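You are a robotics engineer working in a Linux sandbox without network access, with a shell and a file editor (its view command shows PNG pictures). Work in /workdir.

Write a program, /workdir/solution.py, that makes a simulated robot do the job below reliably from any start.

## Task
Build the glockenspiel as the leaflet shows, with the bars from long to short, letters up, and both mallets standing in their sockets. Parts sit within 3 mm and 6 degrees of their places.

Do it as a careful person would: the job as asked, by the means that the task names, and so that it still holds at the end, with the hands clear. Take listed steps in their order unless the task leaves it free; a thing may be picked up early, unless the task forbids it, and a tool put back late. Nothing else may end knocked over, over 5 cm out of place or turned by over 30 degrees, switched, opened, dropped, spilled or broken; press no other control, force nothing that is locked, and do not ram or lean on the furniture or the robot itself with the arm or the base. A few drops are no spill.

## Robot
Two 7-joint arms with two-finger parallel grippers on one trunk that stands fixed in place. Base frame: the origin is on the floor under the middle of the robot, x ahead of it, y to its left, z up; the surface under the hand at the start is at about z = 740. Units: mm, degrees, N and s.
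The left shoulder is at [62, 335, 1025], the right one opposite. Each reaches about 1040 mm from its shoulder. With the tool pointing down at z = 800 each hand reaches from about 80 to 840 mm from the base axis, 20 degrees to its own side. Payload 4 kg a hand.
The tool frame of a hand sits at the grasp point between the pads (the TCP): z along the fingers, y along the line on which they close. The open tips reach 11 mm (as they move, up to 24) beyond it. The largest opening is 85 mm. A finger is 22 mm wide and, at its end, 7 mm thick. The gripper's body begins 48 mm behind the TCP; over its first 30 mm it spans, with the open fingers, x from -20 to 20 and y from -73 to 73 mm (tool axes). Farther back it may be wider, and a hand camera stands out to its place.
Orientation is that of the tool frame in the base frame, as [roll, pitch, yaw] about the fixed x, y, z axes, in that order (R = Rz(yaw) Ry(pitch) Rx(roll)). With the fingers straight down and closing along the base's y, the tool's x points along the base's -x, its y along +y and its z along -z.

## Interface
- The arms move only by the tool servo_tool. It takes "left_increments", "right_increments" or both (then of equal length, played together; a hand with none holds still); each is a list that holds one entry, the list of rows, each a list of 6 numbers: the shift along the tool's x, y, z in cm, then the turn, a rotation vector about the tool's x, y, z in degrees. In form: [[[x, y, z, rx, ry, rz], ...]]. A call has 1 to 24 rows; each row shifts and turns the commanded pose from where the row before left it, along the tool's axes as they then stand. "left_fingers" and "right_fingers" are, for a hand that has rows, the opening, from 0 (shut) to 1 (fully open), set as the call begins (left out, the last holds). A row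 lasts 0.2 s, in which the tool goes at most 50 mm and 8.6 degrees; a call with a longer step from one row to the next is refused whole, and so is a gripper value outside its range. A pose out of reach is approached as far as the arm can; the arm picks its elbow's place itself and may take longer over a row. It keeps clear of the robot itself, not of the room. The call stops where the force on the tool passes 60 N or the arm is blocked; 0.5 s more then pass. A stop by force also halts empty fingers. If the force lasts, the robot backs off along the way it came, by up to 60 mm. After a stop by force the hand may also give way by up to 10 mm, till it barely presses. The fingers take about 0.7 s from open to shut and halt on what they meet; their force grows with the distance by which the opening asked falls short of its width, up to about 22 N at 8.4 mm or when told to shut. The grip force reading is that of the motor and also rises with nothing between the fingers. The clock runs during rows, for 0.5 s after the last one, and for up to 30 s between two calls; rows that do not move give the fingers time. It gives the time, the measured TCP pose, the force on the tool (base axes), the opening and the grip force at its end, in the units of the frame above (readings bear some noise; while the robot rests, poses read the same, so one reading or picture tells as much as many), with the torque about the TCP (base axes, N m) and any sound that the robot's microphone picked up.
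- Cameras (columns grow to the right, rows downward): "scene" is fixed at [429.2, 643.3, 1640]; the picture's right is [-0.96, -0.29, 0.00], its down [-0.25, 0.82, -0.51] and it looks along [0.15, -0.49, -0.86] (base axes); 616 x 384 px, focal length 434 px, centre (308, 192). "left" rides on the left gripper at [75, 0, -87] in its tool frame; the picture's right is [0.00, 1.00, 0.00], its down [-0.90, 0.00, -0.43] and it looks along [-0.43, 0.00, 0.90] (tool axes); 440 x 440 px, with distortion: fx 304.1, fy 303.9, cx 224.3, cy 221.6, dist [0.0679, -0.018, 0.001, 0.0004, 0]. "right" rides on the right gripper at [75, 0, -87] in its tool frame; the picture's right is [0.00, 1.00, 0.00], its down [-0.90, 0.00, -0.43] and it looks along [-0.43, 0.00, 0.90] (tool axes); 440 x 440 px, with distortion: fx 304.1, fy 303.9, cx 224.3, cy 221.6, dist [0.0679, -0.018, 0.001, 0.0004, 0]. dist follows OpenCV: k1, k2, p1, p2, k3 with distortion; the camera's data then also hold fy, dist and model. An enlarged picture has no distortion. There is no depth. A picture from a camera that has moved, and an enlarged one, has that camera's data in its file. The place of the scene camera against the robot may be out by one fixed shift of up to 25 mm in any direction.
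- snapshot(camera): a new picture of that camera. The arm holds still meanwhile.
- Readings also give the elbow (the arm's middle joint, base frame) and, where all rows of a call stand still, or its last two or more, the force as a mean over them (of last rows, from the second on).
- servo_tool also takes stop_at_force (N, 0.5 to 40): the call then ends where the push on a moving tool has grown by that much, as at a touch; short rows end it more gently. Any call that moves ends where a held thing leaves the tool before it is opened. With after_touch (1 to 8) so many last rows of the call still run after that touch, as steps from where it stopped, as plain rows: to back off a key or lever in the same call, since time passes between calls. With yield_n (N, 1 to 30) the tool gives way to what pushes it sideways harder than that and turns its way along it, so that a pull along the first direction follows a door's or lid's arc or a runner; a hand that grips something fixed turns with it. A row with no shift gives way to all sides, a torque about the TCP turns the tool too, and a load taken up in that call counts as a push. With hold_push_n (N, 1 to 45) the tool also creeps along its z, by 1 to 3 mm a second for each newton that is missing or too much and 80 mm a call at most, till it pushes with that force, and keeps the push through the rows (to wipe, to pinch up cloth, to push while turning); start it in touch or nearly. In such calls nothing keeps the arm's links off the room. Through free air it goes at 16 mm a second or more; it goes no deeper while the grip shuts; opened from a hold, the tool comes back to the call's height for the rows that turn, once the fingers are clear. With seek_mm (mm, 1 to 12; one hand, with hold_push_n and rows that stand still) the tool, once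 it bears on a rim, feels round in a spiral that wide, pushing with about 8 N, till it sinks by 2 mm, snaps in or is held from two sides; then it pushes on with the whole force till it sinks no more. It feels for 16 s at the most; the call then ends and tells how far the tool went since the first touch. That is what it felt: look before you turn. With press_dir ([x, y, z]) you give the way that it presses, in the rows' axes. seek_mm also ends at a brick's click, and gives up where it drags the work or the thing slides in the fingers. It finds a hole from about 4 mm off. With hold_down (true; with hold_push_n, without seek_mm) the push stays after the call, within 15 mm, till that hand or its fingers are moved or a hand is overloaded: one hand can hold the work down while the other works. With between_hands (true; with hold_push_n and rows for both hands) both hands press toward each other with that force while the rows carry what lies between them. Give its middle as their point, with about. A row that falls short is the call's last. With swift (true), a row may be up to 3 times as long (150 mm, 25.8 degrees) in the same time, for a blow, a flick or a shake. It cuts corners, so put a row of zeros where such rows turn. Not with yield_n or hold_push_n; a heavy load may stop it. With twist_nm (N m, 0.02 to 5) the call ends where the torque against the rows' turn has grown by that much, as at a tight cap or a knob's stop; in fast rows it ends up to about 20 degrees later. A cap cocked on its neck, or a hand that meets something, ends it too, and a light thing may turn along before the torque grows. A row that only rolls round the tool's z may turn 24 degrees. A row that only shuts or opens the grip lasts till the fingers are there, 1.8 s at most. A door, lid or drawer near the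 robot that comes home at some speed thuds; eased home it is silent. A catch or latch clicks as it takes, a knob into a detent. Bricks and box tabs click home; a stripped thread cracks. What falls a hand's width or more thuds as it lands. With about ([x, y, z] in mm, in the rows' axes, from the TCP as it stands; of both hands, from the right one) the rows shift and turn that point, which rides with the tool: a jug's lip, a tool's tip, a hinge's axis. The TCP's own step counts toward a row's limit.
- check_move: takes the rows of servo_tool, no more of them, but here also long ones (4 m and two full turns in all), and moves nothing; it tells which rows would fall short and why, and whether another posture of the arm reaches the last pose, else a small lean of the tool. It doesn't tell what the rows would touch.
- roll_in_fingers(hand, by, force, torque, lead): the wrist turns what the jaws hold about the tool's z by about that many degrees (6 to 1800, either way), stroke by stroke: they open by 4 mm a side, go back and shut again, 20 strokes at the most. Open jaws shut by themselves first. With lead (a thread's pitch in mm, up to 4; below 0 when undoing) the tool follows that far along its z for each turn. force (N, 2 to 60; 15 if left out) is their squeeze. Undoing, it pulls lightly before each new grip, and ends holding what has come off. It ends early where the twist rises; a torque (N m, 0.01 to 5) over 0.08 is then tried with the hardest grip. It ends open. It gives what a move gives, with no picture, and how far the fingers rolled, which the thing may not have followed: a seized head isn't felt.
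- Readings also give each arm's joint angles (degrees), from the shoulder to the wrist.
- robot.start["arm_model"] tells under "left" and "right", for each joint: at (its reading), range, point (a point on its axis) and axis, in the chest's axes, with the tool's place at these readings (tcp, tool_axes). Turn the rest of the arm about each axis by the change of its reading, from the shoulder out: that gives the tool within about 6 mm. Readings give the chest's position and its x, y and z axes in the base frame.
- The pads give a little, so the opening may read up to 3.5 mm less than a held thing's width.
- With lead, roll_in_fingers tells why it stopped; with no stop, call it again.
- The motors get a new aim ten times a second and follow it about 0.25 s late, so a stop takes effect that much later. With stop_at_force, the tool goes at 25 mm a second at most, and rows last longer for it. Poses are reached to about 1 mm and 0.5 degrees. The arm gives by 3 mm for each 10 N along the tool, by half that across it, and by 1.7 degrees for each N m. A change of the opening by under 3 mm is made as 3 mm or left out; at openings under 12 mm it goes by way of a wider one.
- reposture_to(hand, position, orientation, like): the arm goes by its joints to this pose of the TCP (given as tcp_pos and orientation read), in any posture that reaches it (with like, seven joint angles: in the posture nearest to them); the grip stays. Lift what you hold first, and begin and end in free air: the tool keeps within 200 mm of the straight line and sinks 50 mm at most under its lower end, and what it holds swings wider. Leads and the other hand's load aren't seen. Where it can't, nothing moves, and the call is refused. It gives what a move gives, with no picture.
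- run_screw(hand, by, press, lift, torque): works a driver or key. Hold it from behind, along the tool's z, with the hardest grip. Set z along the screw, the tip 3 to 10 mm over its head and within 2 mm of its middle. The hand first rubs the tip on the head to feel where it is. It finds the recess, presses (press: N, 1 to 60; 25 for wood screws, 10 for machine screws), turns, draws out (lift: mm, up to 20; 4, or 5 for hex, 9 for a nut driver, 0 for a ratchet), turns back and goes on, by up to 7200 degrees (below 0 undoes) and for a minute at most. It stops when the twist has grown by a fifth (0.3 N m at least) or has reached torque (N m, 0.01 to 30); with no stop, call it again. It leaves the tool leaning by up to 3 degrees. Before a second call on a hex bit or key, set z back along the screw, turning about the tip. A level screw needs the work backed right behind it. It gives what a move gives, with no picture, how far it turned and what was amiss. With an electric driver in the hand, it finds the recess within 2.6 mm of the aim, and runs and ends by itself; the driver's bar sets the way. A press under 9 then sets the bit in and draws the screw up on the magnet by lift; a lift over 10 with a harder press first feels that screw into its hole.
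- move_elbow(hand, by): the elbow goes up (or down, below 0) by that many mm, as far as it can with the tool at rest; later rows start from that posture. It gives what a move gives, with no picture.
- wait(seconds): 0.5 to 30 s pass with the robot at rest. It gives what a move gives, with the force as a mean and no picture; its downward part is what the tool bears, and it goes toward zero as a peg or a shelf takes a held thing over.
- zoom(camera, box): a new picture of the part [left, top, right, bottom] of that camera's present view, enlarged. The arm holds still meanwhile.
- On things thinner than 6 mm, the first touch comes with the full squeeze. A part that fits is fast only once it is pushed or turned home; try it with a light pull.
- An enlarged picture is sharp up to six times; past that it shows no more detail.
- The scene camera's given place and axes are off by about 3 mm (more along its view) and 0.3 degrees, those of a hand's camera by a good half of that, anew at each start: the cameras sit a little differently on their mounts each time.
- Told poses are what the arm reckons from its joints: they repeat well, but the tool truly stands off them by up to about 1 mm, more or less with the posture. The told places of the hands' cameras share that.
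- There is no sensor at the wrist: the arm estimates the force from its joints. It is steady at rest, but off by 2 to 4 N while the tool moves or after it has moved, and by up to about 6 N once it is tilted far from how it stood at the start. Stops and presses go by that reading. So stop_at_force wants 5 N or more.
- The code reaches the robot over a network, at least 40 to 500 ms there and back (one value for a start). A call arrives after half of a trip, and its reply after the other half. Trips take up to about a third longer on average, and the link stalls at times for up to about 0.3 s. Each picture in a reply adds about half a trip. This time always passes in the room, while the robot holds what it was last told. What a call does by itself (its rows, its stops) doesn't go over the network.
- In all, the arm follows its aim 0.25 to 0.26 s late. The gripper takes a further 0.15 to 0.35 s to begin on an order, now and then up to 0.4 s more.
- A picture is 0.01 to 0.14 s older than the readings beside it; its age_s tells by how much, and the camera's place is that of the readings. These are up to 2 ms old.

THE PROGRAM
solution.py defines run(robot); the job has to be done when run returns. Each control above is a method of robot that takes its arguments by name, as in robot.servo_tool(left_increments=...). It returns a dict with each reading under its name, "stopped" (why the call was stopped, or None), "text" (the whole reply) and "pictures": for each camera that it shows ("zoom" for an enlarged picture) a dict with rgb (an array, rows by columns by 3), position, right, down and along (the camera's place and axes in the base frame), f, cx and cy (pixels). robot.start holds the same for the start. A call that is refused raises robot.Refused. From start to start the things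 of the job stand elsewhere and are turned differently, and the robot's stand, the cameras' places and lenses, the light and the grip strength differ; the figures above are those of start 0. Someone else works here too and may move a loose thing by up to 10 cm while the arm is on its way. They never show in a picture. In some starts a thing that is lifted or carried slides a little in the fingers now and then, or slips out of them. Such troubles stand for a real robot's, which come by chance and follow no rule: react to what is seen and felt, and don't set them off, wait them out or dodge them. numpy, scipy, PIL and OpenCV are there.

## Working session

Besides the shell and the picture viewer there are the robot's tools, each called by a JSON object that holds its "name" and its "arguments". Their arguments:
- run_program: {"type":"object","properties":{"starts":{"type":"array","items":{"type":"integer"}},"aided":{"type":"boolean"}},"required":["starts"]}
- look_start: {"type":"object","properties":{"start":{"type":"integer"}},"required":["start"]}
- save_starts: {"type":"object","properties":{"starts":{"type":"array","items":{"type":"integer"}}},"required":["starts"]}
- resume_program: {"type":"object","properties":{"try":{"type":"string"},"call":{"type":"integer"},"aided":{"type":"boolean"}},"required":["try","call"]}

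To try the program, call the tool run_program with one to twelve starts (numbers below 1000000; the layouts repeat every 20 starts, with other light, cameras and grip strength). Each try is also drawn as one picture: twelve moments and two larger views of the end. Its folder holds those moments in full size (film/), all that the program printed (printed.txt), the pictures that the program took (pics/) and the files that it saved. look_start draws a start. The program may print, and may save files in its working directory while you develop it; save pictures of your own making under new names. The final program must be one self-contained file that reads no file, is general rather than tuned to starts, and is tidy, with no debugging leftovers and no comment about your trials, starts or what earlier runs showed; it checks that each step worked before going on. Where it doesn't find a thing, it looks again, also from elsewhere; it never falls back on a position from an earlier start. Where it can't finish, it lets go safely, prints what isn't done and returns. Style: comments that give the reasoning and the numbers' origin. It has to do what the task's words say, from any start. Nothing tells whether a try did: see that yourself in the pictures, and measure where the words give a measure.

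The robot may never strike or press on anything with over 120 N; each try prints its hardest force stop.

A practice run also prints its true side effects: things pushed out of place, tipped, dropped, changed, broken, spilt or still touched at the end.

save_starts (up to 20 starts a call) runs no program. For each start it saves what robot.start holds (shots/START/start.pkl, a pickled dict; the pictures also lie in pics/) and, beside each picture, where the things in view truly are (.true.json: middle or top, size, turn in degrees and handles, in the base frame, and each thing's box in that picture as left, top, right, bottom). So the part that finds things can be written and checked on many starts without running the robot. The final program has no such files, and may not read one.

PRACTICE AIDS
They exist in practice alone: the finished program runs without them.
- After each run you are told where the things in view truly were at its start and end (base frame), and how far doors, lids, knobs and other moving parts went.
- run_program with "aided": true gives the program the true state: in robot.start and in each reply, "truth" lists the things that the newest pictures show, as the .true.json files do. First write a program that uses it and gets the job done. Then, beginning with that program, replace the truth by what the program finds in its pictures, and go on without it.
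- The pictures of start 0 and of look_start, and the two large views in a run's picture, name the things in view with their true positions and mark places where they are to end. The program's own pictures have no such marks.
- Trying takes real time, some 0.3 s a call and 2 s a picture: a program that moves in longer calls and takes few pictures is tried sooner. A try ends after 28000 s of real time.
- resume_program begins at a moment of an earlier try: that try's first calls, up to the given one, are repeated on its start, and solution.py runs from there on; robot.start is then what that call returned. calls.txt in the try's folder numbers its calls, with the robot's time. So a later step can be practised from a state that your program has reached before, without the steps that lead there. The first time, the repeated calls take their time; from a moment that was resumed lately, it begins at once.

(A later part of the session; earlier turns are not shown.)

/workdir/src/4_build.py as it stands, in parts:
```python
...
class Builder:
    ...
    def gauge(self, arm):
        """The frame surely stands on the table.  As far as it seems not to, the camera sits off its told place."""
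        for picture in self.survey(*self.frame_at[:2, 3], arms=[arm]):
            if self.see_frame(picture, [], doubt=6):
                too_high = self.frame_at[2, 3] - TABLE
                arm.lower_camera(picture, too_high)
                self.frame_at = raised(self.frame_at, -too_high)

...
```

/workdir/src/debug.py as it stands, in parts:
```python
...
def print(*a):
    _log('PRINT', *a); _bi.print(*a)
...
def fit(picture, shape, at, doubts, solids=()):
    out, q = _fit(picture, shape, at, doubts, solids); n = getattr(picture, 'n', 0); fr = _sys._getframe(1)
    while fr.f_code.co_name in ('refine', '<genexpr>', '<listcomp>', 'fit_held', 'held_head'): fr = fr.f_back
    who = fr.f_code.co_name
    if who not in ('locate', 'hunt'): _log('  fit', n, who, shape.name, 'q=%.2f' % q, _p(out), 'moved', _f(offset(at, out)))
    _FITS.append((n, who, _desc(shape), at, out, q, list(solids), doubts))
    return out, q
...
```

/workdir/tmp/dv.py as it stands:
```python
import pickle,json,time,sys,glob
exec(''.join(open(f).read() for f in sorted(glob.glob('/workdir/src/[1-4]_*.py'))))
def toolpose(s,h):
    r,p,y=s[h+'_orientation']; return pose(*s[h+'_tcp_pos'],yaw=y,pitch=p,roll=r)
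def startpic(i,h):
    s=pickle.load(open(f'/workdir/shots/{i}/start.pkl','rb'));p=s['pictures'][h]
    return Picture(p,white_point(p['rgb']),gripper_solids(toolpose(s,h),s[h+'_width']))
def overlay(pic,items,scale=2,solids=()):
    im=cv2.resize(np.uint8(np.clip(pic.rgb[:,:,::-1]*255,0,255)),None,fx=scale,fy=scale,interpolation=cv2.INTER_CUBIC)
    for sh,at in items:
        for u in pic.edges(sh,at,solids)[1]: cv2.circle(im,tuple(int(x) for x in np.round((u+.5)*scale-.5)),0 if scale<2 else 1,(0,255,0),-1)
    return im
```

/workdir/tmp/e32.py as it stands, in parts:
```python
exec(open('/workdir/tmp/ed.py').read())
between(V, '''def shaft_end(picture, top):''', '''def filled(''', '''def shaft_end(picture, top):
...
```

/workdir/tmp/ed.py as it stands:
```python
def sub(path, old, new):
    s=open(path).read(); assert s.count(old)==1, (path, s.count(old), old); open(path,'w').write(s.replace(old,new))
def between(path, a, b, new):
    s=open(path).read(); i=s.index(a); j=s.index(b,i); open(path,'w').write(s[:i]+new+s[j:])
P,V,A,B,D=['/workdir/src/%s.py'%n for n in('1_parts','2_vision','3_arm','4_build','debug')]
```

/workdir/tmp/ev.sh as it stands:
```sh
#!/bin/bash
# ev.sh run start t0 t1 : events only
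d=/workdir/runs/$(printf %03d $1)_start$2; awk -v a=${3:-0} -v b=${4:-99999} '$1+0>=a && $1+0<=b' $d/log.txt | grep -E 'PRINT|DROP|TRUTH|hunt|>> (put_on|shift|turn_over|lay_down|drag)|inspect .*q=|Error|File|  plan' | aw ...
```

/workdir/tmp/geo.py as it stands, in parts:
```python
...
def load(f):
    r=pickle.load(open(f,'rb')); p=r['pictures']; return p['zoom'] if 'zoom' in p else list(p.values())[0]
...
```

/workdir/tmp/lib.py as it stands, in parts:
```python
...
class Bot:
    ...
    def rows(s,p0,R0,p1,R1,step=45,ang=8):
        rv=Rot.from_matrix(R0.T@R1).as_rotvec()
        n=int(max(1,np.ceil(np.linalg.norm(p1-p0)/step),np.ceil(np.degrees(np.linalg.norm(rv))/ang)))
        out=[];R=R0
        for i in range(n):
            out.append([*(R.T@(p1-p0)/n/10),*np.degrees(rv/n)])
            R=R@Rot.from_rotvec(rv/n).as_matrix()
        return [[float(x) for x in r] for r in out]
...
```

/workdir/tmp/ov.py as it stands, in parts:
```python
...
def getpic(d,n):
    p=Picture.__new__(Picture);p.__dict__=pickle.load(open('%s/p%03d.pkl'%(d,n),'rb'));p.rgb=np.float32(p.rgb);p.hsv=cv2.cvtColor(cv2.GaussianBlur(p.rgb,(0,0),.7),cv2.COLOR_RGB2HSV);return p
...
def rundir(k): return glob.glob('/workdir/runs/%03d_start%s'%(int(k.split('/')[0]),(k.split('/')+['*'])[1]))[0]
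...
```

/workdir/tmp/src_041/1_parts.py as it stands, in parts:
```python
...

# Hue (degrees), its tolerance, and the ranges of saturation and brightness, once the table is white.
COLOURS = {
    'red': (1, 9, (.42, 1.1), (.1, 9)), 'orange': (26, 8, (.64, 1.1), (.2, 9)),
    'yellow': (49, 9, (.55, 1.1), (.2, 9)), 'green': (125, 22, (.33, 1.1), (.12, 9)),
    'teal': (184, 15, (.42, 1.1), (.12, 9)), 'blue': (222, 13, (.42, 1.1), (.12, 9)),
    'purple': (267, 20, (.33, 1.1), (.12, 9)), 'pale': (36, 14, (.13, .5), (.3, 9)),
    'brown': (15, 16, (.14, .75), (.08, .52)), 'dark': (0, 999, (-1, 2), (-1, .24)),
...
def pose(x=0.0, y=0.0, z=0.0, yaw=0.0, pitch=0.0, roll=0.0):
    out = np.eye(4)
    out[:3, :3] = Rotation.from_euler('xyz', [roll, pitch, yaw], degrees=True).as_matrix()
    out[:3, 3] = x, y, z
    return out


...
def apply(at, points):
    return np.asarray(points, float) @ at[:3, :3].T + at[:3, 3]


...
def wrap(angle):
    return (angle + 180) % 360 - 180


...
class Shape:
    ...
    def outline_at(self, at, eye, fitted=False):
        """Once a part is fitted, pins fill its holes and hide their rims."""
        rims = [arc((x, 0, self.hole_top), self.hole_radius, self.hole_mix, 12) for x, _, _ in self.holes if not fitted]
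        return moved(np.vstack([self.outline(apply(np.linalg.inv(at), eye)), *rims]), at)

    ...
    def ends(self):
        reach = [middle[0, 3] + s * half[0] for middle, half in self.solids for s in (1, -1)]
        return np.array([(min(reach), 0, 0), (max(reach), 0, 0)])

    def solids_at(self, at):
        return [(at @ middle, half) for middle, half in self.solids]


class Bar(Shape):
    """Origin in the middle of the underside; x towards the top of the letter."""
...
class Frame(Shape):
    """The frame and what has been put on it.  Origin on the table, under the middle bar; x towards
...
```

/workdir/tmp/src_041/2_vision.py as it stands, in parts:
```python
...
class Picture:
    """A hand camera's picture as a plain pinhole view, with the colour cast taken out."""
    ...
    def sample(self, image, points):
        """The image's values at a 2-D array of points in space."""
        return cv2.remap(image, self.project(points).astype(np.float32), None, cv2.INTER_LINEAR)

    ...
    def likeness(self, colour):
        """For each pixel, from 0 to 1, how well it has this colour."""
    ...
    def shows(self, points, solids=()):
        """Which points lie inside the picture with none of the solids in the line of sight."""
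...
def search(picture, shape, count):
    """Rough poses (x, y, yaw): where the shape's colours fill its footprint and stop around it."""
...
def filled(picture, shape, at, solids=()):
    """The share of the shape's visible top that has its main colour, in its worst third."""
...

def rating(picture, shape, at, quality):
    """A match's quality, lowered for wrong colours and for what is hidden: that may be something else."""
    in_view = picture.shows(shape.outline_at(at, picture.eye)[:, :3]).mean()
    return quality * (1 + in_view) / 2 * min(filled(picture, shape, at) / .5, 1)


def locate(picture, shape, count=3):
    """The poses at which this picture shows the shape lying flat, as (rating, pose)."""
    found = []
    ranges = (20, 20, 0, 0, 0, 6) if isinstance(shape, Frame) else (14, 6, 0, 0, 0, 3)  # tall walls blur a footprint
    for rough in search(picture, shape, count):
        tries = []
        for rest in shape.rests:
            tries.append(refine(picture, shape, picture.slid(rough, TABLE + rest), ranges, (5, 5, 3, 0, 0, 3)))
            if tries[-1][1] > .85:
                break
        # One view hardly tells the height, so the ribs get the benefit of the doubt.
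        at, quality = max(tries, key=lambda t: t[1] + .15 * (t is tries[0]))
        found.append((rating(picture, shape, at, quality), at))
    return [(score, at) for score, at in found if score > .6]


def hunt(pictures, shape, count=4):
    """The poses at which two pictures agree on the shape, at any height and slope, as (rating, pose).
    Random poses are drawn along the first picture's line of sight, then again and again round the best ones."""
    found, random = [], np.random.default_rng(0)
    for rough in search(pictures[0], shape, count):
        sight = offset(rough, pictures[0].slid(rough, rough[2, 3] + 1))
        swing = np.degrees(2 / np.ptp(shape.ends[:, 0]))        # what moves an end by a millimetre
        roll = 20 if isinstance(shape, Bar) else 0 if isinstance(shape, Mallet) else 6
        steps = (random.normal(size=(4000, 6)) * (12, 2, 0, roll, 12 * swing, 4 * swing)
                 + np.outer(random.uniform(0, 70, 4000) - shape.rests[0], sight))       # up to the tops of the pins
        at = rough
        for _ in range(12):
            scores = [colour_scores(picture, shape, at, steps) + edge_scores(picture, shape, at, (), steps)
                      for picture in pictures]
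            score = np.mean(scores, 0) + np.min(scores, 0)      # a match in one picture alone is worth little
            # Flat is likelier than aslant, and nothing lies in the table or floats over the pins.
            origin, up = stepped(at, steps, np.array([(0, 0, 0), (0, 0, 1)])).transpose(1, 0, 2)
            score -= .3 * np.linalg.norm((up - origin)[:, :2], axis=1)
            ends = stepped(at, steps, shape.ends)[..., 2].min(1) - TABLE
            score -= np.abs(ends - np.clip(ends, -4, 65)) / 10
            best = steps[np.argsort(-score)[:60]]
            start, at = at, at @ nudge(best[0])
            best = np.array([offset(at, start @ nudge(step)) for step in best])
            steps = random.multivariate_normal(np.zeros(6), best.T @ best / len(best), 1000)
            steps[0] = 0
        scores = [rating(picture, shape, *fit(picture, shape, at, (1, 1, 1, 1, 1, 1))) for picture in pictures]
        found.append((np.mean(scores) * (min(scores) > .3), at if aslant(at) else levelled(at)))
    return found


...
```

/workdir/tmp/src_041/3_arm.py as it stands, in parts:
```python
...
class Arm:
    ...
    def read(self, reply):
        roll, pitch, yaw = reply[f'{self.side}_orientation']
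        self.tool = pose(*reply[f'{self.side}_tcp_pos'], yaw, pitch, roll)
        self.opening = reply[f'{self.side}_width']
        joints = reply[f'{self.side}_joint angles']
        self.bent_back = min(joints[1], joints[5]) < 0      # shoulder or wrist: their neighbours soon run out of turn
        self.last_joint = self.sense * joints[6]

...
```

View /workdir/tmp/a.png

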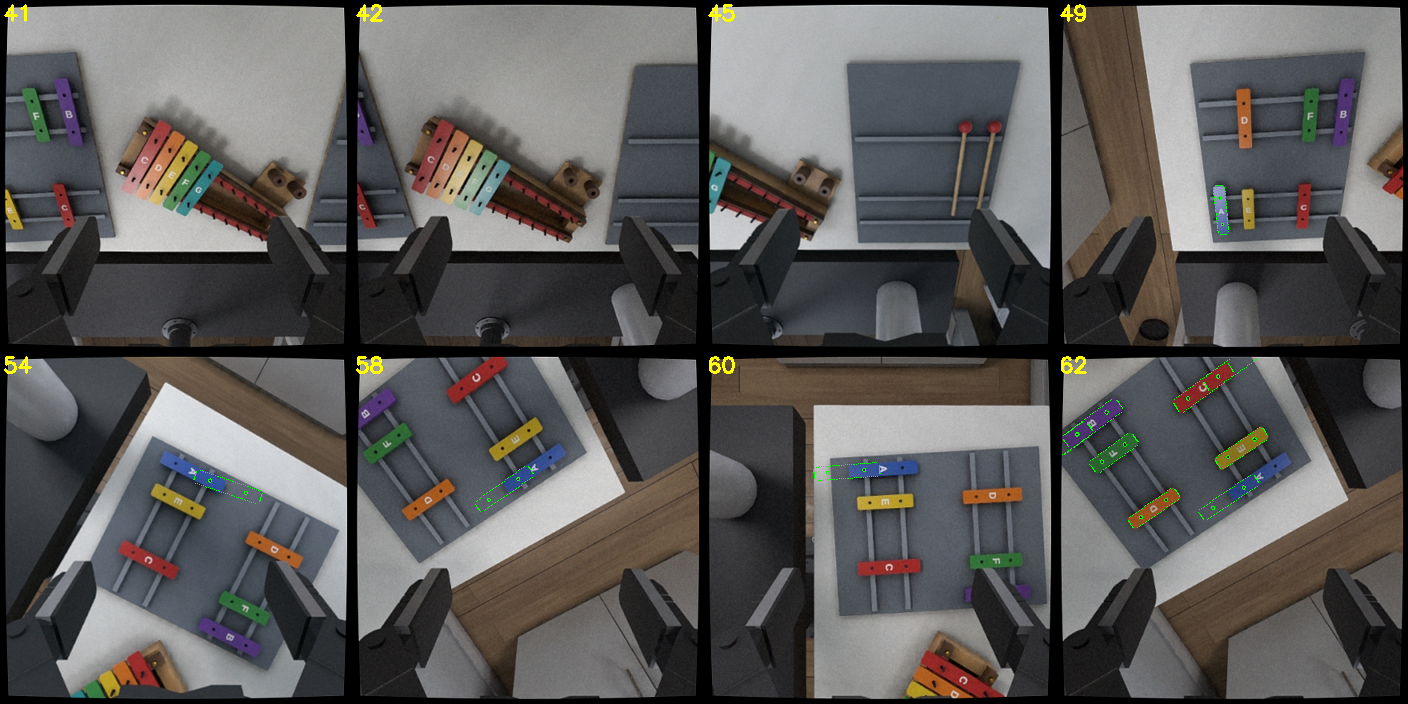

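```bash
cd /workdir && cat > tmp/b93.py <<'E'
exec(open('/workdir/tmp/ov.py').read().split("if __name__")[0])
d=rundir('44/93'); at=pose(305.9,359,754,3.4); bar=Bar(5); ims=[]
for n in (49,50,54,55,58,59,60,61,62,63):
    p=getpic(d,n)
    pts=apply(at,[[(x,y,4) for x in np.linspace(-45,45,7)] for y in(-6,6)])
    h=p.sample(p.hsv,pts).mean(0); l=p.sample(p.likeness('blue'),pts).mean(0)
    mat=p.sample(p.hsv,apply(at,[[(x,-25,-8) for x in (-45,0,45)]])).mean((0,1))
    print(n,'H',h[:,0].round(0),'S',h[:,1].round(2),'like',l.round(1),'mat',mat.round(2),'filled %.2f'%filled(p,bar,at),'fit %.2f'%fit(p,bar,at,(1,)*6)[1], [np.round(r[:2,3]) for r in search(p,bar,4)])
E
python3 tmp/b93.py
```

```text
49 H [225. 225. 225. 226. 227. 228. 230.] S [0.49 0.45 0.41 0.31 0.3  0.27 0.24] like [1.  0.8 0.4 0.  0.  0.  0. ] mat [2.1532e+02 1.3000e-01 2.9000e-01] filled 0.00 fit 0.98 [array([305., 355.]), array([240., 358.]), array([305., 375.])]
50 H [224. 225. 225. 225. 225. 225. 226.] S [0.53 0.52 0.5  0.4  0.46 0.45 0.45] like [1.  1.  1.  0.4 1.  0.8 0.8] mat [2.2007e+02 1.2000e-01 3.0000e-01] filled 0.77 fit 1.00 [array([308., 358.]), array([242., 352.]), array([370., 362.]), array([252., 375.])]
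54 H [224. 224. 223. 224. 223. 222. 222.] S [0.55 0.57 0.61 0.43 0.65 0.65 0.66] like [1.  1.  1.  0.5 1.  1.  1. ] mat [2.1131e+02 1.7000e-01 3.3000e-01] filled 0.87 fit 1.00 [array([305., 362.]), array([368., 365.]), array([240., 358.]), array([360., 385.])]
55 H [222. 222. 222. 224. 222. 222. 222.] S [0.64 0.66 0.64 0.4  0.65 0.65 0.66] like [1.  1.  1.  0.5 1.  1.  1. ] mat [2.123e+02 1.800e-01 3.600e-01] filled 0.90 fit 1.00 [array([305., 362.]), array([368., 365.]), array([240., 358.]), array([360., 385.])]
58 H [224. 223. 223. 223. 222. 223. 222.] S [0.59 0.61 0.62 0.59 0.68 0.68 0.68] like [1. 1. 1. 1. 1. 1. 1.] mat [2.1278e+02 1.4000e-01 2.9000e-01] filled 0.95 fit 1.00 [array([308., 358.]), array([370., 362.]), array([242., 352.]), array([362., 382.])]
59 H [227. 227. 227. 226. 225. 224. 224.] S [0.32 0.34 0.4  0.4  0.51 0.55 0.58] like [0.  0.  0.2 0.3 1.  1.  1. ] mat [2.2007e+02 1.4000e-01 2.7000e-01] filled 0.01 fit 1.00 [array([328., 360.]), array([360., 382.]), array([310., 380.]), array([362., 340.])]
60 H [223. 223. 222. 223. 222. 223. 223.] S [0.56 0.6  0.63 0.56 0.66 0.67 0.67] like [1.  1.  1.  0.9 1.  1.  1. ] mat [2.1477e+02 1.2000e-01 3.3000e-01] filled 0.91 fit 1.00 [array([308., 358.]), array([370., 362.]), array([242., 352.]), array([250., 375.])]
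61 H [226. 226. 226. 226. 225. 224. 223.] S [0.31 0.34 0.41 0.41 0.51 0.54 0.59] like [0.  0.  0.3 0.6 1.  1.  1. ] mat [2.1433e+02 1.2000e-01 3.5000e-01] filled 0.04 fit 1.00 [array([308., 358.]), array([370., 360.]), array([305., 378.]), array([362., 382.])]
62 H [226. 224. 224. 224. 223. 223. 222.] S [0.52 0.56 0.61 0.55 0.65 0.66 0.69] like [1. 1. 1. 1. 1. 1. 1.] mat [2.1178e+02 1.4000e-01 2.5000e-01] filled 0.96 fit 1.00 [array([308., 358.]), array([370., 362.]), array([242., 352.]), array([362., 382.])]
63 H [227. 226. 226. 225. 225. 224. 224.] S [0.38 0.39 0.43 0.41 0.5  0.54 0.58] like [0.1 0.2 0.6 0.4 1.  1.  1. ] mat [2.1829e+02 1.4000e-01 2.5000e-01] filled 0.18 fit 1.00 [array([310., 358.]), array([372., 362.]), array([362., 382.]), array([308., 378.])]
```

```bash
cd /workdir && nproc; free -g | head -2; cat tmp/ov.py | head -40; grep -c " hunt " runs/0{33,34,36,37,41,43,44}_*/log.txt | awk -F: '{s+=$2} END{print s}'
```

```text
2
               total        used        free      shared  buff/cache   available
Mem:               3           0           3           0           0           3
# ov.py rundir scale cols n n n : overlay the fits of those looks
exec(open('/workdir/tmp/dv.py').read())
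def getpic(d,n):
    p=Picture.__new__(Picture);p.__dict__=pickle.load(open('%s/p%03d.pkl'%(d,n),'rb'));p.rgb=np.float32(p.rgb);p.hsv=cv2.cvtColor(cv2.GaussianBlur(p.rgb,(0,0),.7),cv2.COLOR_RGB2HSV);return p
def mk(d):
    s=globals()[d[0]](*([d[1]] if d[1] is not None else []))
    if d[0]=='Frame': s.fitted=[(mk(p),a) for p,a in d[2]]
    return s
def rundir(k): return glob.glob('/workdir/runs/%03d_start%s'%(int(k.split('/')[0]),(k.split('/')+['*'])[1]))[0]
if __name__=='__main__' and sys.argv[0].endswith('ov.py'):
    d=rundir(sys.argv[1]);sc=float(sys.argv[2]);cols=int(sys.argv[3]);F=pickle.load(open(d+'/fits.pkl','rb'));ims=[]
    for n in map(int,sys.argv[4:]):
        p=getpic(d,n);im=overlay(p,[],sc);best={}
        for f in F:
            if f[0]==n and f[2][0] not in('MalletEnd','MalletHead') and f[1]!='exact_seat' and (f[1]!='locate' or f[5]>.5): best[(f[1],f[2][0],f[2][1],tuple(np.round(f[4][:2,3]/30)) if f[1]=='locate' else 0)]=f
        for f in best.values():
            for u in p.edges(mk(f[2]),f[4],f[6])[1]: cv2.circle(im,tuple(int(x) for x in np.round((u+.5)*sc-.5)),0 if sc<1.9 else 1,(0,255,0) if f[1]!='see_load' else (255,0,255),-1)
        cv2.putText(im,str(n),(3,20),0,.7,(0,255,255),2);ims.append(im)
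    while len(ims)%cols: ims.append(im*0)
    cv2.imwrite('/workdir/tmp/a.png',np.vstack([np.hstack(ims[k:k+cols]) for k in range(0,len(ims),cols)]))
290
```

```bash
cd /workdir && cat > tmp/hv.py <<'E'
exec(open('/workdir/tmp/ov.py').read().split("if __name__")[0])
import re, multiprocessing as mp
cv2.setNumThreads(1)
def cases():
    out=[]
    for f in sorted(sum([glob.glob('/workdir/runs/0%d_*/log.txt'%r) for r in (33,34,36,37,41,43,44)],[])):
        L=open(f).read().split('\n')
        for i,l in enumerate(L):
            m=re.match(r'\s*\d+\s+hunt \[(\d+), (\d+)\] (\d+) mm (\w+) bar',l)
            if not m: continue
            truth=None
            for l2 in L[i:]:
                if '>> seize' in l2 or '>> drag' in l2 or '>> put_on' in l2: break
                k=re.match(r'\s*\d+\s+fit \d+ inspect %s mm \w+ bar q=([\d.]+) \[(.*?)\|(.*?)\]'%m[3],l2)
                if k and float(k[1])>.55:
                    r,p,y=map(float,k[3].split()); truth=pose(*map(float,k[2].split()),y,p,r); break
            if truth is not None: out.append((f[:-8],int(m[1]),int(m[2]),(130-int(m[3]))//5,truth))
    return out
src=open('/workdir/src/2_vision.py').read()
_like=Picture.likeness
def like2(self,colour):
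    hue, spread, *ranges = COLOURS[colour]
    like = np.clip(2 - np.abs(wrap(self.hsv[..., 0] - hue)) / spread * 1.5, 0, 1)
    S=self.hsv[...,1]
    if colour in('red','yellow','green','teal','blue','purple'): S=np.minimum(S*np.maximum(1,self.hsv[...,2]/.5),1)
    for value, (low, high) in zip((S,self.hsv[...,2]), ranges):
        like *= np.clip(np.minimum(value - low, high - value) / .08 + .5, 0, 1)
    return like.astype(np.float32)
def work(c):
    d,a,b,k,truth=c; ps=[getpic(d,a),getpic(d,b)]; bar=Bar(k); res=[]
    vis=min(p.shows(bar.outline_at(truth,p.eye)[:,:3]).mean() for p in ps)
    for like in (_like,like2):
        Picture.likeness=like; rows=[]
        for s,at in hunt(ps,bar):
            fs=[fit(p,bar,at,(1,)*6) for p in ps]
            q=[x[1]*(1+p.shows(bar.outline_at(x[0],p.eye)[:,:3]).mean())/2 for p,x in zip(ps,fs)]
            fl=[min(filled(p,bar,x[0])/.5,1) for p,x in zip(ps,fs)]
            e=[np.linalg.norm(apply(at,bar.ends)-apply(truth,bar.ends[::s_]),axis=1).max() for s_ in(1,-1)]
            rows.append((s,q,fl,min(e)))
        res.append(rows)
    return d[-11:],a,k,vis,res
if __name__=='__main__':
    C=cases(); print(len(C))
    with mp.Pool(2) as P: R=P.map(work,C,1)
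    pickle.dump(R,open('/workdir/tmp/hv.pkl','wb'))
E
time OMP_NUM_THREADS=1 OPENBLAS_NUM_THREADS=1 python3 tmp/hv.py
```

```text
131
real	5m14.244s
user	10m9.642s
sys	0m11.189s
```

```bash
cd /workdir && cat > tmp/hv2.py <<'E'
import pickle,numpy as np
R=pickle.load(open('tmp/hv.pkl','rb'))
def old(q,fl): s=np.array(q)*fl; return s.mean()*(s.min()>.3)
def new(q,fl): s=np.array(q)*max(fl); return s.mean()*(s.min()>.3)
for name,v,f in(('old',0,old),('maxfill',0,new),('like2',1,old),('both',1,new)):
    ok=bad=miss=0; fp=[]; notes=[]
    for d,a,k,vis,res in R:
        rows=[(f(q,fl),e) for s,q,fl,e in res[v]]
        fp+=[s for s,e in rows if e>8 and s>.5]
        s,e=max(rows,default=(0,99))
        if s<.55:
            if vis>.7: miss+=1; notes.append(('miss',d,a,k))
        elif e<8: ok+=1
        else: bad+=1; notes.append(('bad',d,a,k,round(s,2),round(e)))
    print(name,'ok',ok,'bad',bad,'miss',miss,'fp',np.round(sorted(fp)[::-1],2)); print('   ',notes)
E
python3 tmp/hv2.py
```

```text
old ok 47 bad 5 miss 12 fp [0.8  0.78 0.78 0.77 0.77 0.72 0.67 0.65 0.65 0.65 0.62 0.61 0.6  0.6
 0.59 0.57 0.56 0.51 0.51 0.5  0.5 ]
    [('bad', '033_start12', 76, 9, np.float64(0.78), 12), ('bad', '033_start12', 87, 9, np.float64(0.8), 8), ('miss', '033_start18', 65, 5), ('bad', '/033_start2', 28, 2, np.float64(0.72), 10), ('miss', '/033_start5', 30, 2), ('miss', '034_start49', 58, 5), ('miss', '034_start53', 56, 5), ('miss', '036_start57', 85, 9), ('miss', '037_start69', 50, 5), ('miss', '037_start71', 28, 1), ('miss', '037_start71', 36, 1), ('miss', '037_start71', 46, 1), ('miss', '037_start73', 52, 5), ('bad', '043_start79', 98, 8, np.float64(0.62), 10), ('bad', '044_start93', 49, 5, np.float64(0.65), 52), ('miss', '044_start93', 58, 5), ('miss', '044_start93', 60, 5)]
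maxfill ok 51 bad 5 miss 9 fp [0.93 0.8  0.78 0.78 0.77 0.77 0.72 0.67 0.67 0.65 0.65 0.64 0.62 0.61
 0.6  0.6  0.59 0.57 0.56 0.55 0.51 0.51 0.5  0.5 ]
    [('bad', '033_start12', 76, 9, np.float64(0.78), 12), ('bad', '033_start12', 87, 9, np.float64(0.8), 8), ('miss', '033_start18', 65, 5), ('bad', '/033_start2', 28, 2, np.float64(0.72), 10), ('miss', '/033_start5', 30, 2), ('miss', '034_start49', 58, 5), ('miss', '034_start53', 56, 5), ('miss', '036_start57', 85, 9), ('bad', '036_start57', 87, 9, np.float64(0.64), 36), ('miss', '037_start69', 50, 5), ('miss', '037_start71', 28, 1), ('miss', '037_start71', 46, 1), ('miss', '037_start73', 52, 5), ('bad', '043_start79', 98, 8, np.float64(0.62), 10)]
like2 ok 57 bad 3 miss 4 fp [0.78 0.78 0.78 0.74 0.71 0.69 0.65 0.62 0.61 0.6  0.6  0.59 0.53 0.51
 0.51 0.51 0.51 0.51 0.5  0.5 ]
    [('bad', '033_start12', 76, 9, np.float64(0.78), 12), ('bad', '034_start53', 56, 5, np.float64(0.6), 52), ('miss', '036_start57', 85, 9), ('miss', '037_start71', 28, 1), ('miss', '037_start71', 36, 1), ('miss', '037_start71', 46, 1), ('bad', '043_start79', 98, 8, np.float64(0.62), 10)]
both ok 59 bad 2 miss 3 fp [0.79 0.78 0.78 0.78 0.74 0.69 0.65 0.62 0.61 0.6  0.6  0.59 0.53 0.51
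 0.51 0.51 0.51 0.51 0.5  0.5 ]
    [('bad', '033_start12', 76, 9, np.float64(0.78), 12), ('miss', '036_start57', 85, 9), ('miss', '037_start71', 28, 1), ('miss', '037_start71', 46, 1), ('bad', '043_start79', 98, 8, np.float64(0.62), 10)]
```

```bash
cd /workdir && cat tmp/t1.py; cat tmp/dv.py | head -30; grep -n "'red'\|patches" src/1_parts.py; ls shots | wc -l
```

```text
exec(open('/workdir/tmp/dv.py').read())
for i in map(int,sys.argv[1:]):
    T=json.load(open(f'shots/{i}/pics/000_scene.true.json'))['things'];t0=time.time();out=[]
    for h in('left','right'):
        pic=startpic(i,h)
        for sh in ([Bar(k) for k in range(11) if k!=2] if h=='left' else [Frame(),Rail(),FallenRail(),Mallet(),Bar(2)]):
            res=locate(pic,sh)
            tt=[t for t in T if (t['size'][1]==sh.length if isinstance(sh,Bar) else sh.name.split()[-1] in t['name'])]
            c={Bar:(0,0,2),Rail:(0,0,14.5),Frame:(0,22.6,23),Mallet:(-12.8,0,0),FallenRail:(0,8.5,7)}[type(sh)]
            s=type(sh).__name__[:2]+str(getattr(sh,'index',''))+':'
            for q,at in res:
                e=min((apply(at,c)-t['centre'] for t in tt),key=np.linalg.norm)
                s+=' %.2f/%.0f'%(q,np.linalg.norm(e))
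                if isinstance(sh,Bar): s+='+-0'[[1,-1,0].index(letter_side(pic,sh,at)*np.sign(at[0,0]))]
            out.append(s)
    print(i,'%.0fs'%(time.time()-t0),' | '.join(out),flush=True)
import pickle,json,time,sys,glob
exec(''.join(open(f).read() for f in sorted(glob.glob('/workdir/src/[1-4]_*.py'))))
def toolpose(s,h):
    r,p,y=s[h+'_orientation']; return pose(*s[h+'_tcp_pos'],yaw=y,pitch=p,roll=r)
def startpic(i,h):
    s=pickle.load(open(f'/workdir/shots/{i}/start.pkl','rb'));p=s['pictures'][h]
    return Picture(p,white_point(p['rgb']),gripper_solids(toolpose(s,h),s[h+'_width']))
def overlay(pic,items,scale=2,solids=()):
    im=cv2.resize(np.uint8(np.clip(pic.rgb[:,:,::-1]*255,0,255)),None,fx=scale,fy=scale,interpolation=cv2.INTER_CUBIC)
    for sh,at in items:
        for u in pic.edges(sh,at,solids)[1]: cv2.circle(im,tuple(int(x) for x in np.round((u+.5)*scale-.5)),0 if scale<2 else 1,(0,255,0),-1)
    return im
34:    'red': (1, 9, (.42, 1.1), (.1, 9)), 'orange': (26, 8, (.64, 1.1), (.2, 9)),
162:    """solids: boxes that hide what is behind them.  patches: (colour, boxes), as seen from above.
167:    solids = patches = holes = ()
193:        self.colour = ('red', 'orange', 'yellow', 'green', 'teal', 'blue', 'purple')[index % 7]
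200:        self.patches = [(self.colour, self.solids)]
216:    patches = [('red', [box((-134.8, 134.8), (-5, 5), (RAIL_TOP, FELT_TOP))])]
220:        rows = [slab(134.8, 5, RAIL_TOP, FELT_TOP, eye, tint('red'))]
241:    patches = [('brown', solids), ('dark', [box((x - 2, x + 2), (9, 23), (5, 9)) for x in Rail.pins])]
261:    patches = [('pale', [box((tip[0], head[0] - 10), (-3, 3), (-1, 1))]),
262:               ('red', [box((head[0] - 8, head[0] + 8), (-8, 8), (-1, 1))])]
275:    name, lining = "mallet's head", 'red'
310:    def patches(self):
20
```

```bash
cd /workdir && export OMP_NUM_THREADS=1 OPENBLAS_NUM_THREADS=1; (python3 tmp/t1.py $(seq 0 9) > tmp/t1_old_a.txt &  python3 tmp/t1.py $(seq 10 19) > tmp/t1_old_b.txt; wait) && python3 - <<'E'
exec(open('tmp/ed.py').read())
sub(V,'''        hue, spread, *ranges = COLOURS[colour]
        like = np.clip(2 - np.abs(wrap(self.hsv[..., 0] - hue)) / spread * 1.5, 0, 1)
        for channel, (low, high) in zip((1, 2), ranges):
            value = self.hsv[..., channel]
            like *= np.clip(np.minimum(value - low, high - value) / .08 + .5, 0, 1)
        return like.astype(np.float32)
''','''        wanted, spread, *ranges = COLOURS[colour]
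        hue, saturation, brightness = cv2.split(self.hsv)
        # Glare makes paint paler and brighter, and this makes up for it.  Light wood would then pass for orange.
        if colour in PAINTS and colour != 'orange':
            saturation = np.minimum(saturation * np.maximum(2 * brightness, 1), 1)
        like = np.clip(2 - np.abs(wrap(hue - wanted)) / spread * 1.5, 0, 1)
        for value, (low, high) in zip((saturation, brightness), ranges):
            like *= np.clip(np.minimum(value - low, high - value) / .08 + .5, 0, 1)
        return like.astype(np.float32)
''')
sub(P,'''        self.colour = ('red', 'orange', 'yellow', 'green', 'teal', 'blue', 'purple')[index % 7]
''','''        self.colour = PAINTS[index % 7]
''')
sub(P,'''# Hue (degrees), its tolerance''','''PAINTS = 'red', 'orange', 'yellow', 'green', 'teal', 'blue', 'purple'       # of the bars from C to B
# Hue (degrees), its tolerance''')
between(V,'def rating(','def locate(','''def rating(pictures, shape, fits):
    """The quality of the shape's fit to each picture, lowered for what is hidden, which may be something else,
    and for wrong colours.  As glare changes with the view, the best picture counts for those."""
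    colour = max(filled(picture, shape, at) for picture, (at, _) in zip(pictures, fits))
    return [quality * (1 + picture.shows(shape.outline_at(at, picture.eye)[:, :3]).mean()) / 2 * min(colour / .5, 1)
            for picture, (at, quality) in zip(pictures, fits)]


''')
sub(V,'''        at, quality = max(tries, key=lambda t: t[1] + .15 * (t is tries[0]))
        found.append((rating(picture, shape, at, quality), at))
''','''        best = max(tries, key=lambda t: t[1] + .15 * (t is tries[0]))
        found.append((rating([picture], shape, [best])[0], best[0]))
''')
sub(V,'''        scores = [rating(picture, shape, *fit(picture, shape, at, (1, 1, 1, 1, 1, 1))) for picture in pictures]
''','''        scores = rating(pictures, shape, [fit(picture, shape, at, (1, 1, 1, 1, 1, 1)) for picture in pictures])
''')
E
(python3 tmp/t1.py $(seq 0 9) > tmp/t1_new_a.txt &  python3 tmp/t1.py $(seq 10 19) > tmp/t1_new_b.txt; wait); cat tmp/t1_old_?.txt > tmp/t1_old.txt; cat tmp/t1_new_?.txt > tmp/t1_new.txt; python3 - <<'E'
for a,b in zip(open('/workdir/tmp/t1_old.txt'),open('/workdir/tmp/t1_new.txt')):
    n=a.split()[0]; A=a.split(None,2)[2].strip().split(' | '); B=b.split(None,2)[2].strip().split(' | ')
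    import re
    def k(s): return [(round(float(q)*10),int(e)//4,sg) for q,e,sg in re.findall(r'([\d.]+)/(\d+)([+\-0]?)',s)]
    d=[f'{x} -> {y}' for x,y in zip(A,B) if len(k(x))!=len(k(y)) or any(abs(u[0]-v[0])>1 or u[1:]!=v[1:] for u,v in zip(k(x),k(y)))]
    print(n,' ;; '.join(d))
E
```

```text
0 
1 
2 
3 
4 
5 
6 
7 
8 
9 
10 
11 Ba2: 0.89/3+ 0.60/660 -> Ba2: 0.89/3+
12 
13 
14 
15 
16 
17 
18 
19 
```

```bash
cd /workdir && cat > tmp/hw.py <<'E'
exec(open('/workdir/tmp/ov.py').read().split("if __name__")[0])
import re, multiprocessing as mp
cv2.setNumThreads(1)
def cases():
    for f in sorted(sum([glob.glob('/workdir/runs/0%d_*/log.txt'%r) for r in (33,34,36,37,41,43,44)],[])):
        for l in open(f):
            m=re.match(r'\s*\d+\s+hunt \[(\d+), (\d+)\] (pin rail|fallen pin rail|mallet)(.*)',l)
            if m: yield f[:-8],int(m[1]),int(m[2]),m[3],[(float(q),np.array(p.split(),float)) for q,p in re.findall(r'([\d.]+) \[(.*?)\|',m[4])]
def work(c):
    d,a,b,name,old=c; sh={'pin rail':Rail,'fallen pin rail':FallenRail,'mallet':Mallet}[name]()
    new=[(s,at[:3,3]) for s,at in hunt([getpic(d,a),getpic(d,b)],sh)]
    def only(X,Y): return ['%.2f %s'%(s,p.round()) for s,p in X if s>.55 and not any(t>.55 and np.linalg.norm(p-q)<6 for t,q in Y)]
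    return d[-11:],a,name,only(old,new),only(new,old)
if __name__=='__main__':
    C=list(cases()); print(len(C))
    with mp.Pool(2) as P:
        for r in P.map(work,C,1):
            if r[3] or r[4]: print(*r[:3],'lost',r[3],'new',r[4])
E
time OMP_NUM_THREADS=1 OPENBLAS_NUM_THREADS=1 python3 tmp/hw.py
```

```text
154
real	9m12.436s
user	17m51.838s
sys	0m16.032s
```

```bash
cd /workdir; tmp/ev.sh 37 71 150 420 170 | grep -v plan; python3 tmp/ov.py 37/71 .8 4 28 29 36 37 46 47 48 49
```

```text
 176 >> put_on 130 mm red bar 
 186 fit 15 inspect 130 mm red bar q=1.00 [535.9 365.6 754.8|-0.0 -0.0 -3.0]
 220 >> put_on 125 mm orange bar 
 231 hunt [20, 21] 125 mm orange bar
 237 hunt [22, 23] 125 mm orange bar
 249 hunt [24, 25] 125 mm orange bar
 255 hunt [26, 27] 125 mm orange bar
 264 hunt [28, 29] 125 mm orange bar
 272 hunt [30, 31] 125 mm orange bar
 279 hunt [32, 33] 125 mm orange bar
 286 hunt [34, 35] 125 mm orange bar
 295 hunt [36, 37] 125 mm orange bar
 306 hunt [38, 39] 125 mm orange bar
 313 hunt [40, 41] 125 mm orange bar
 320 hunt [42, 43] 125 mm orange bar
 332 hunt [44, 45] 125 mm orange bar
 344 hunt [46, 47] 125 mm orange bar
 352 hunt [48, 49] 125 mm orange bar
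 365 hunt [50, 51] 125 mm orange bar
 372 hunt [52, 53] 125 mm orange bar
 383 hunt [54, 55] 125 mm orange bar 0.85 [371.9 374.6 749.6|0.0 0.0 176.4] 0.65 [372.0 374.3 750.2|0.0 0.0 179.2]
 392 fit 56 inspect 125 mm orange bar q=1.00 [372.2 375.9 754.2|-0.0 -0.0 -3.0]
```

View /workdir/tmp/a.png

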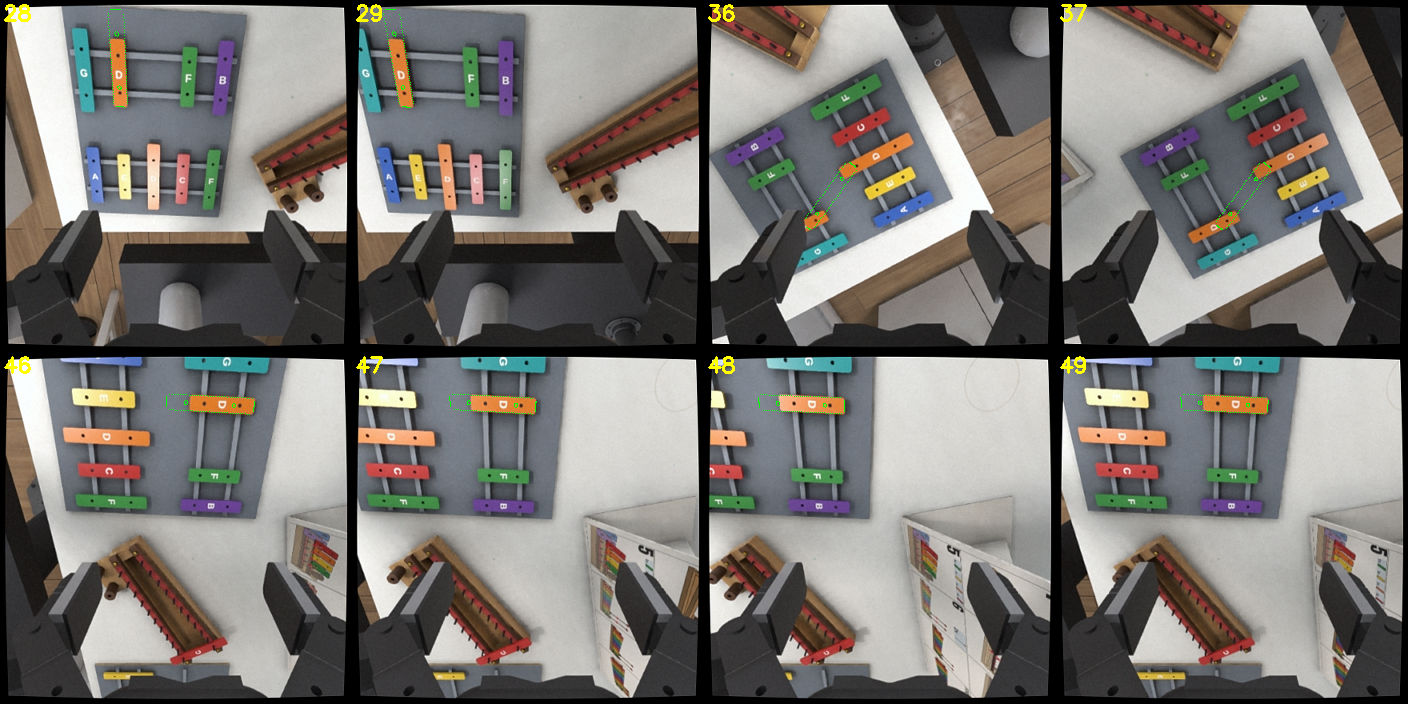

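```bash
cd /workdir && diff -r src tmp/src_041 | head -80; cat > tmp/or.py <<'E'
exec(open('/workdir/tmp/ov.py').read().split("if __name__")[0])
d=rundir('37/71'); at=pose(372.2,375.9,754,-3); bar=Bar(1)
for n in (28,29,30,31,36,37,46,47,49,54,55):
    p=getpic(d,n)
    pts=apply(at,[[(x,y,4) for x in (-55,-25,25,55)] for y in(-6,6)])
    if p.shows(pts[0]).mean()<.7: continue
    h=p.sample(p.hsv,pts).mean(0)
    print(n,'H',h[:,0].round(0),'S',h[:,1].round(2),'V',h[:,2].round(2),'white %.2f'%np.percentile(p.hsv[...,2],85))
E
python3 tmp/or.py
```

```text
diff -r src/1_parts.py tmp/src_041/1_parts.py
32d31
< PAINTS = 'red', 'orange', 'yellow', 'green', 'teal', 'blue', 'purple'       # of the bars from C to B
194c193
<         self.colour = PAINTS[index % 7]
---
>         self.colour = ('red', 'orange', 'yellow', 'green', 'teal', 'blue', 'purple')[index % 7]
diff -r src/2_vision.py tmp/src_041/2_vision.py
58,64c58,61
<         wanted, spread, *ranges = COLOURS[colour]
<         hue, saturation, brightness = cv2.split(self.hsv)
<         # Glare makes paint paler and brighter, and this makes up for it.  Light wood would then pass for orange.
<         if colour in PAINTS and colour != 'orange':
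<             saturation = np.minimum(saturation * np.maximum(2 * brightness, 1), 1)
<         like = np.clip(2 - np.abs(wrap(hue - wanted)) / spread * 1.5, 0, 1)
<         for value, (low, high) in zip((saturation, brightness), ranges):
---
>         hue, spread, *ranges = COLOURS[colour]
>         like = np.clip(2 - np.abs(wrap(self.hsv[..., 0] - hue)) / spread * 1.5, 0, 1)
>         for channel, (low, high) in zip((1, 2), ranges):
>             value = self.hsv[..., channel]
309,314c306,309
< def rating(pictures, shape, fits):
<     """The quality of the shape's fit to each picture, lowered for what is hidden, which may be something else,
<     and for wrong colours.  As glare changes with the view, the best picture counts for those."""
<     colour = max(filled(picture, shape, at) for picture, (at, _) in zip(pictures, fits))
<     return [quality * (1 + picture.shows(shape.outline_at(at, picture.eye)[:, :3]).mean()) / 2 * min(colour / .5, 1)
<             for picture, (at, quality) in zip(pictures, fits)]
---
> def rating(picture, shape, at, quality):
>     """A match's quality, lowered for wrong colours and for what is hidden: that may be something else."""
>     in_view = picture.shows(shape.outline_at(at, picture.eye)[:, :3]).mean()
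>     return quality * (1 + in_view) / 2 * min(filled(picture, shape, at) / .5, 1)
328,329c323,324
<         best = max(tries, key=lambda t: t[1] + .15 * (t is tries[0]))
<         found.append((rating([picture], shape, [best])[0], best[0]))
---
>         at, quality = max(tries, key=lambda t: t[1] + .15 * (t is tries[0]))
>         found.append((rating(picture, shape, at, quality), at))
358c353
<         scores = rating(pictures, shape, [fit(picture, shape, at, (1, 1, 1, 1, 1, 1)) for picture in pictures])
---
>         scores = [rating(picture, shape, *fit(picture, shape, at, (1, 1, 1, 1, 1, 1))) for picture in pictures]
diff -r src/4_build.py tmp/src_041/4_build.py
233,241d232
<     def view_load(self, arm):
<         """Gives a new picture in which the held part was measured; if need be, against another background."""
<         with tolerated():
<             self.see_load(arm, picture := arm.look())
<             return picture
<         self.travel(arm, raised(arm.aim, 30) @ pose(y=-25))
<         self.see_load(arm, picture := arm.look())
<         return picture
< 
394c385
<         self.view_load(arm)
---
>         self.see_load(arm, arm.look())
683,684c674,675
<         picture = self.view_load(arm)
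<         solids = part.solids_at(arm.tool @ arm.load[1])
---
>         picture = arm.look()
>         solids = part.solids_at(self.see_load(arm, picture))
diff -r src/debug.py tmp/src_041/debug.py
174,180d173
< _vl, _sl = Builder.view_load, Builder.see_load
< def _vl2(self, arm):
<     _ST['fail'] = globals().get('SECOND', False); return _vl(self, arm)
< def _sl2(self, arm, picture):
<     if _ST.pop('fail', False): raise Setback('.')
<     return _sl(self, arm, picture)
< Builder.view_load, Builder.see_load = _vl2, _sl2
28 H [25. 30. 28. 22.] S [0.32 0.21 0.23 0.4 ] V [0.98 0.98 0.98 0.98] white 0.77
29 H [23. 22. 23. 24.] S [0.52 0.5  0.54 0.61] V [0.94 0.93 0.92 0.91] white 0.72
30 H [25. 25. 22. 21.] S [0.63 0.63 0.52 0.42] V [0.84 0.86 0.86 0.88] white 0.78
31 H [25. 25. 23. 23.] S [0.66 0.64 0.58 0.53] V [0.94 0.95 0.96 0.96] white 0.85
36 H [26. 26. 26. 27.] S [0.71 0.76 0.79 0.79] V [0.91 0.89 0.86 0.86] white 0.79
37 H [21. 23. 25. 25.] S [0.47 0.6  0.73 0.76] V [0.87 0.82 0.76 0.75] white 0.78
46 H [23. 23. 25. 26.] S [0.46 0.53 0.67 0.73] V [0.98 0.97 0.91 0.89] white 0.81
47 H [ 0. 24. 23. 23.] S [0.   0.5  0.49 0.55] V [0.   0.98 0.98 0.97] white 0.84
49 H [23. 23. 23. 24.] S [0.5  0.48 0.54 0.62] V [0.98 0.98 0.95 0.92] white 0.82
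54 H [26. 27. 26. 26.] S [0.71 0.73 0.74 0.76] V [0.87 0.86 0.85 0.85] white 0.73
55 H [24. 25. 26. 26.] S [0.56 0.62 0.69 0.73] V [0.96 0.95 0.91 0.9 ] white 0.86
```

```bash
cd /workdir && cat > tmp/or2.py <<'E'
exec(open('/workdir/tmp/ov.py').read().split("if __name__")[0])
W=[];O=[]
for d in sorted(sum([glob.glob('/workdir/runs/0%d_*'%r) for r in (34,36,37,41,44)],[])):
    F=pickle.load(open(d+'/fits.pkl','rb'))
    fr=[f for f in F if f[1]=='see_frame' and f[5]>.7][0][4]
    homes={f[2][1]:f for f in F[::-1] if f[1]=='inspect' and f[2][0]=='Bar' and f[2][1] in(1,8) and f[5]>.8}
    for f in sorted(glob.glob(d+'/p0*.pkl'))[:60]:
        n=int(f[-7:-4]); raw=pickle.load(open(f,'rb'))
        if raw['eye'][2]<1050: continue
        p=getpic(d,n)
        pts=apply(fr,[(x,y,7) for x in np.arange(72,145,4) for y in (58,62,92)]); ok=p.shows(pts,Frame().solids_at(fr))
        if ok.sum()>10: W.append(np.r_[np.percentile(p.sample(p.hsv,pts[ok][None])[0],75,axis=0),np.percentile(p.hsv[...,2],85)])
        for k,h in homes.items():
            if n<h[0]:
                for x in(-.35,.35):
                    pts=apply(h[4],[(x*Bar(k).length+dx,y,4) for dx in(-5,0,5) for y in(-6,6)])
                    if p.shows(pts).all(): O.append(np.r_[np.median(p.sample(p.hsv,pts[None])[0],0),np.percentile(p.hsv[...,2],85)])
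W,O=np.array(W),np.array(O); np.savez('/workdir/tmp/or.npz',W=W,O=O); print(len(W),len(O))
im=np.full((500,1500,3),255,np.uint8)
for X,c in((W,(0,90,0)),(O,(0,100,255))):
    for h,s,v,w in X:
        cv2.circle(im,(int(s*480),int(490-v*400)),2,c,-1); cv2.circle(im,(500+int(s*480),int(490-v/w*300)),2,c,-1); cv2.circle(im,(1000+int(s*480),int(490-h*10)),2,c,-1)
for k in range(3):
    for t in np.arange(0,1.01,.2): cv2.putText(im,'%.1f'%t,(500*k+int(t*480),498),0,.4,(0,0,0))
for t in np.arange(.2,1.3,.2): cv2.putText(im,'V%.1f'%t,(0,int(490-t*400)),0,.4,(0,0,0)); cv2.putText(im,'V/w%.1f'%t,(500,int(490-t*300)),0,.4,(0,0,0))
for t in range(10,50,5): cv2.putText(im,'H%d'%t,(1000,490-t*10),0,.4,(0,0,0))
cv2.imwrite('/workdir/tmp/a.png',im)
E
python3 tmp/or2.py
```

```text
272 184
```

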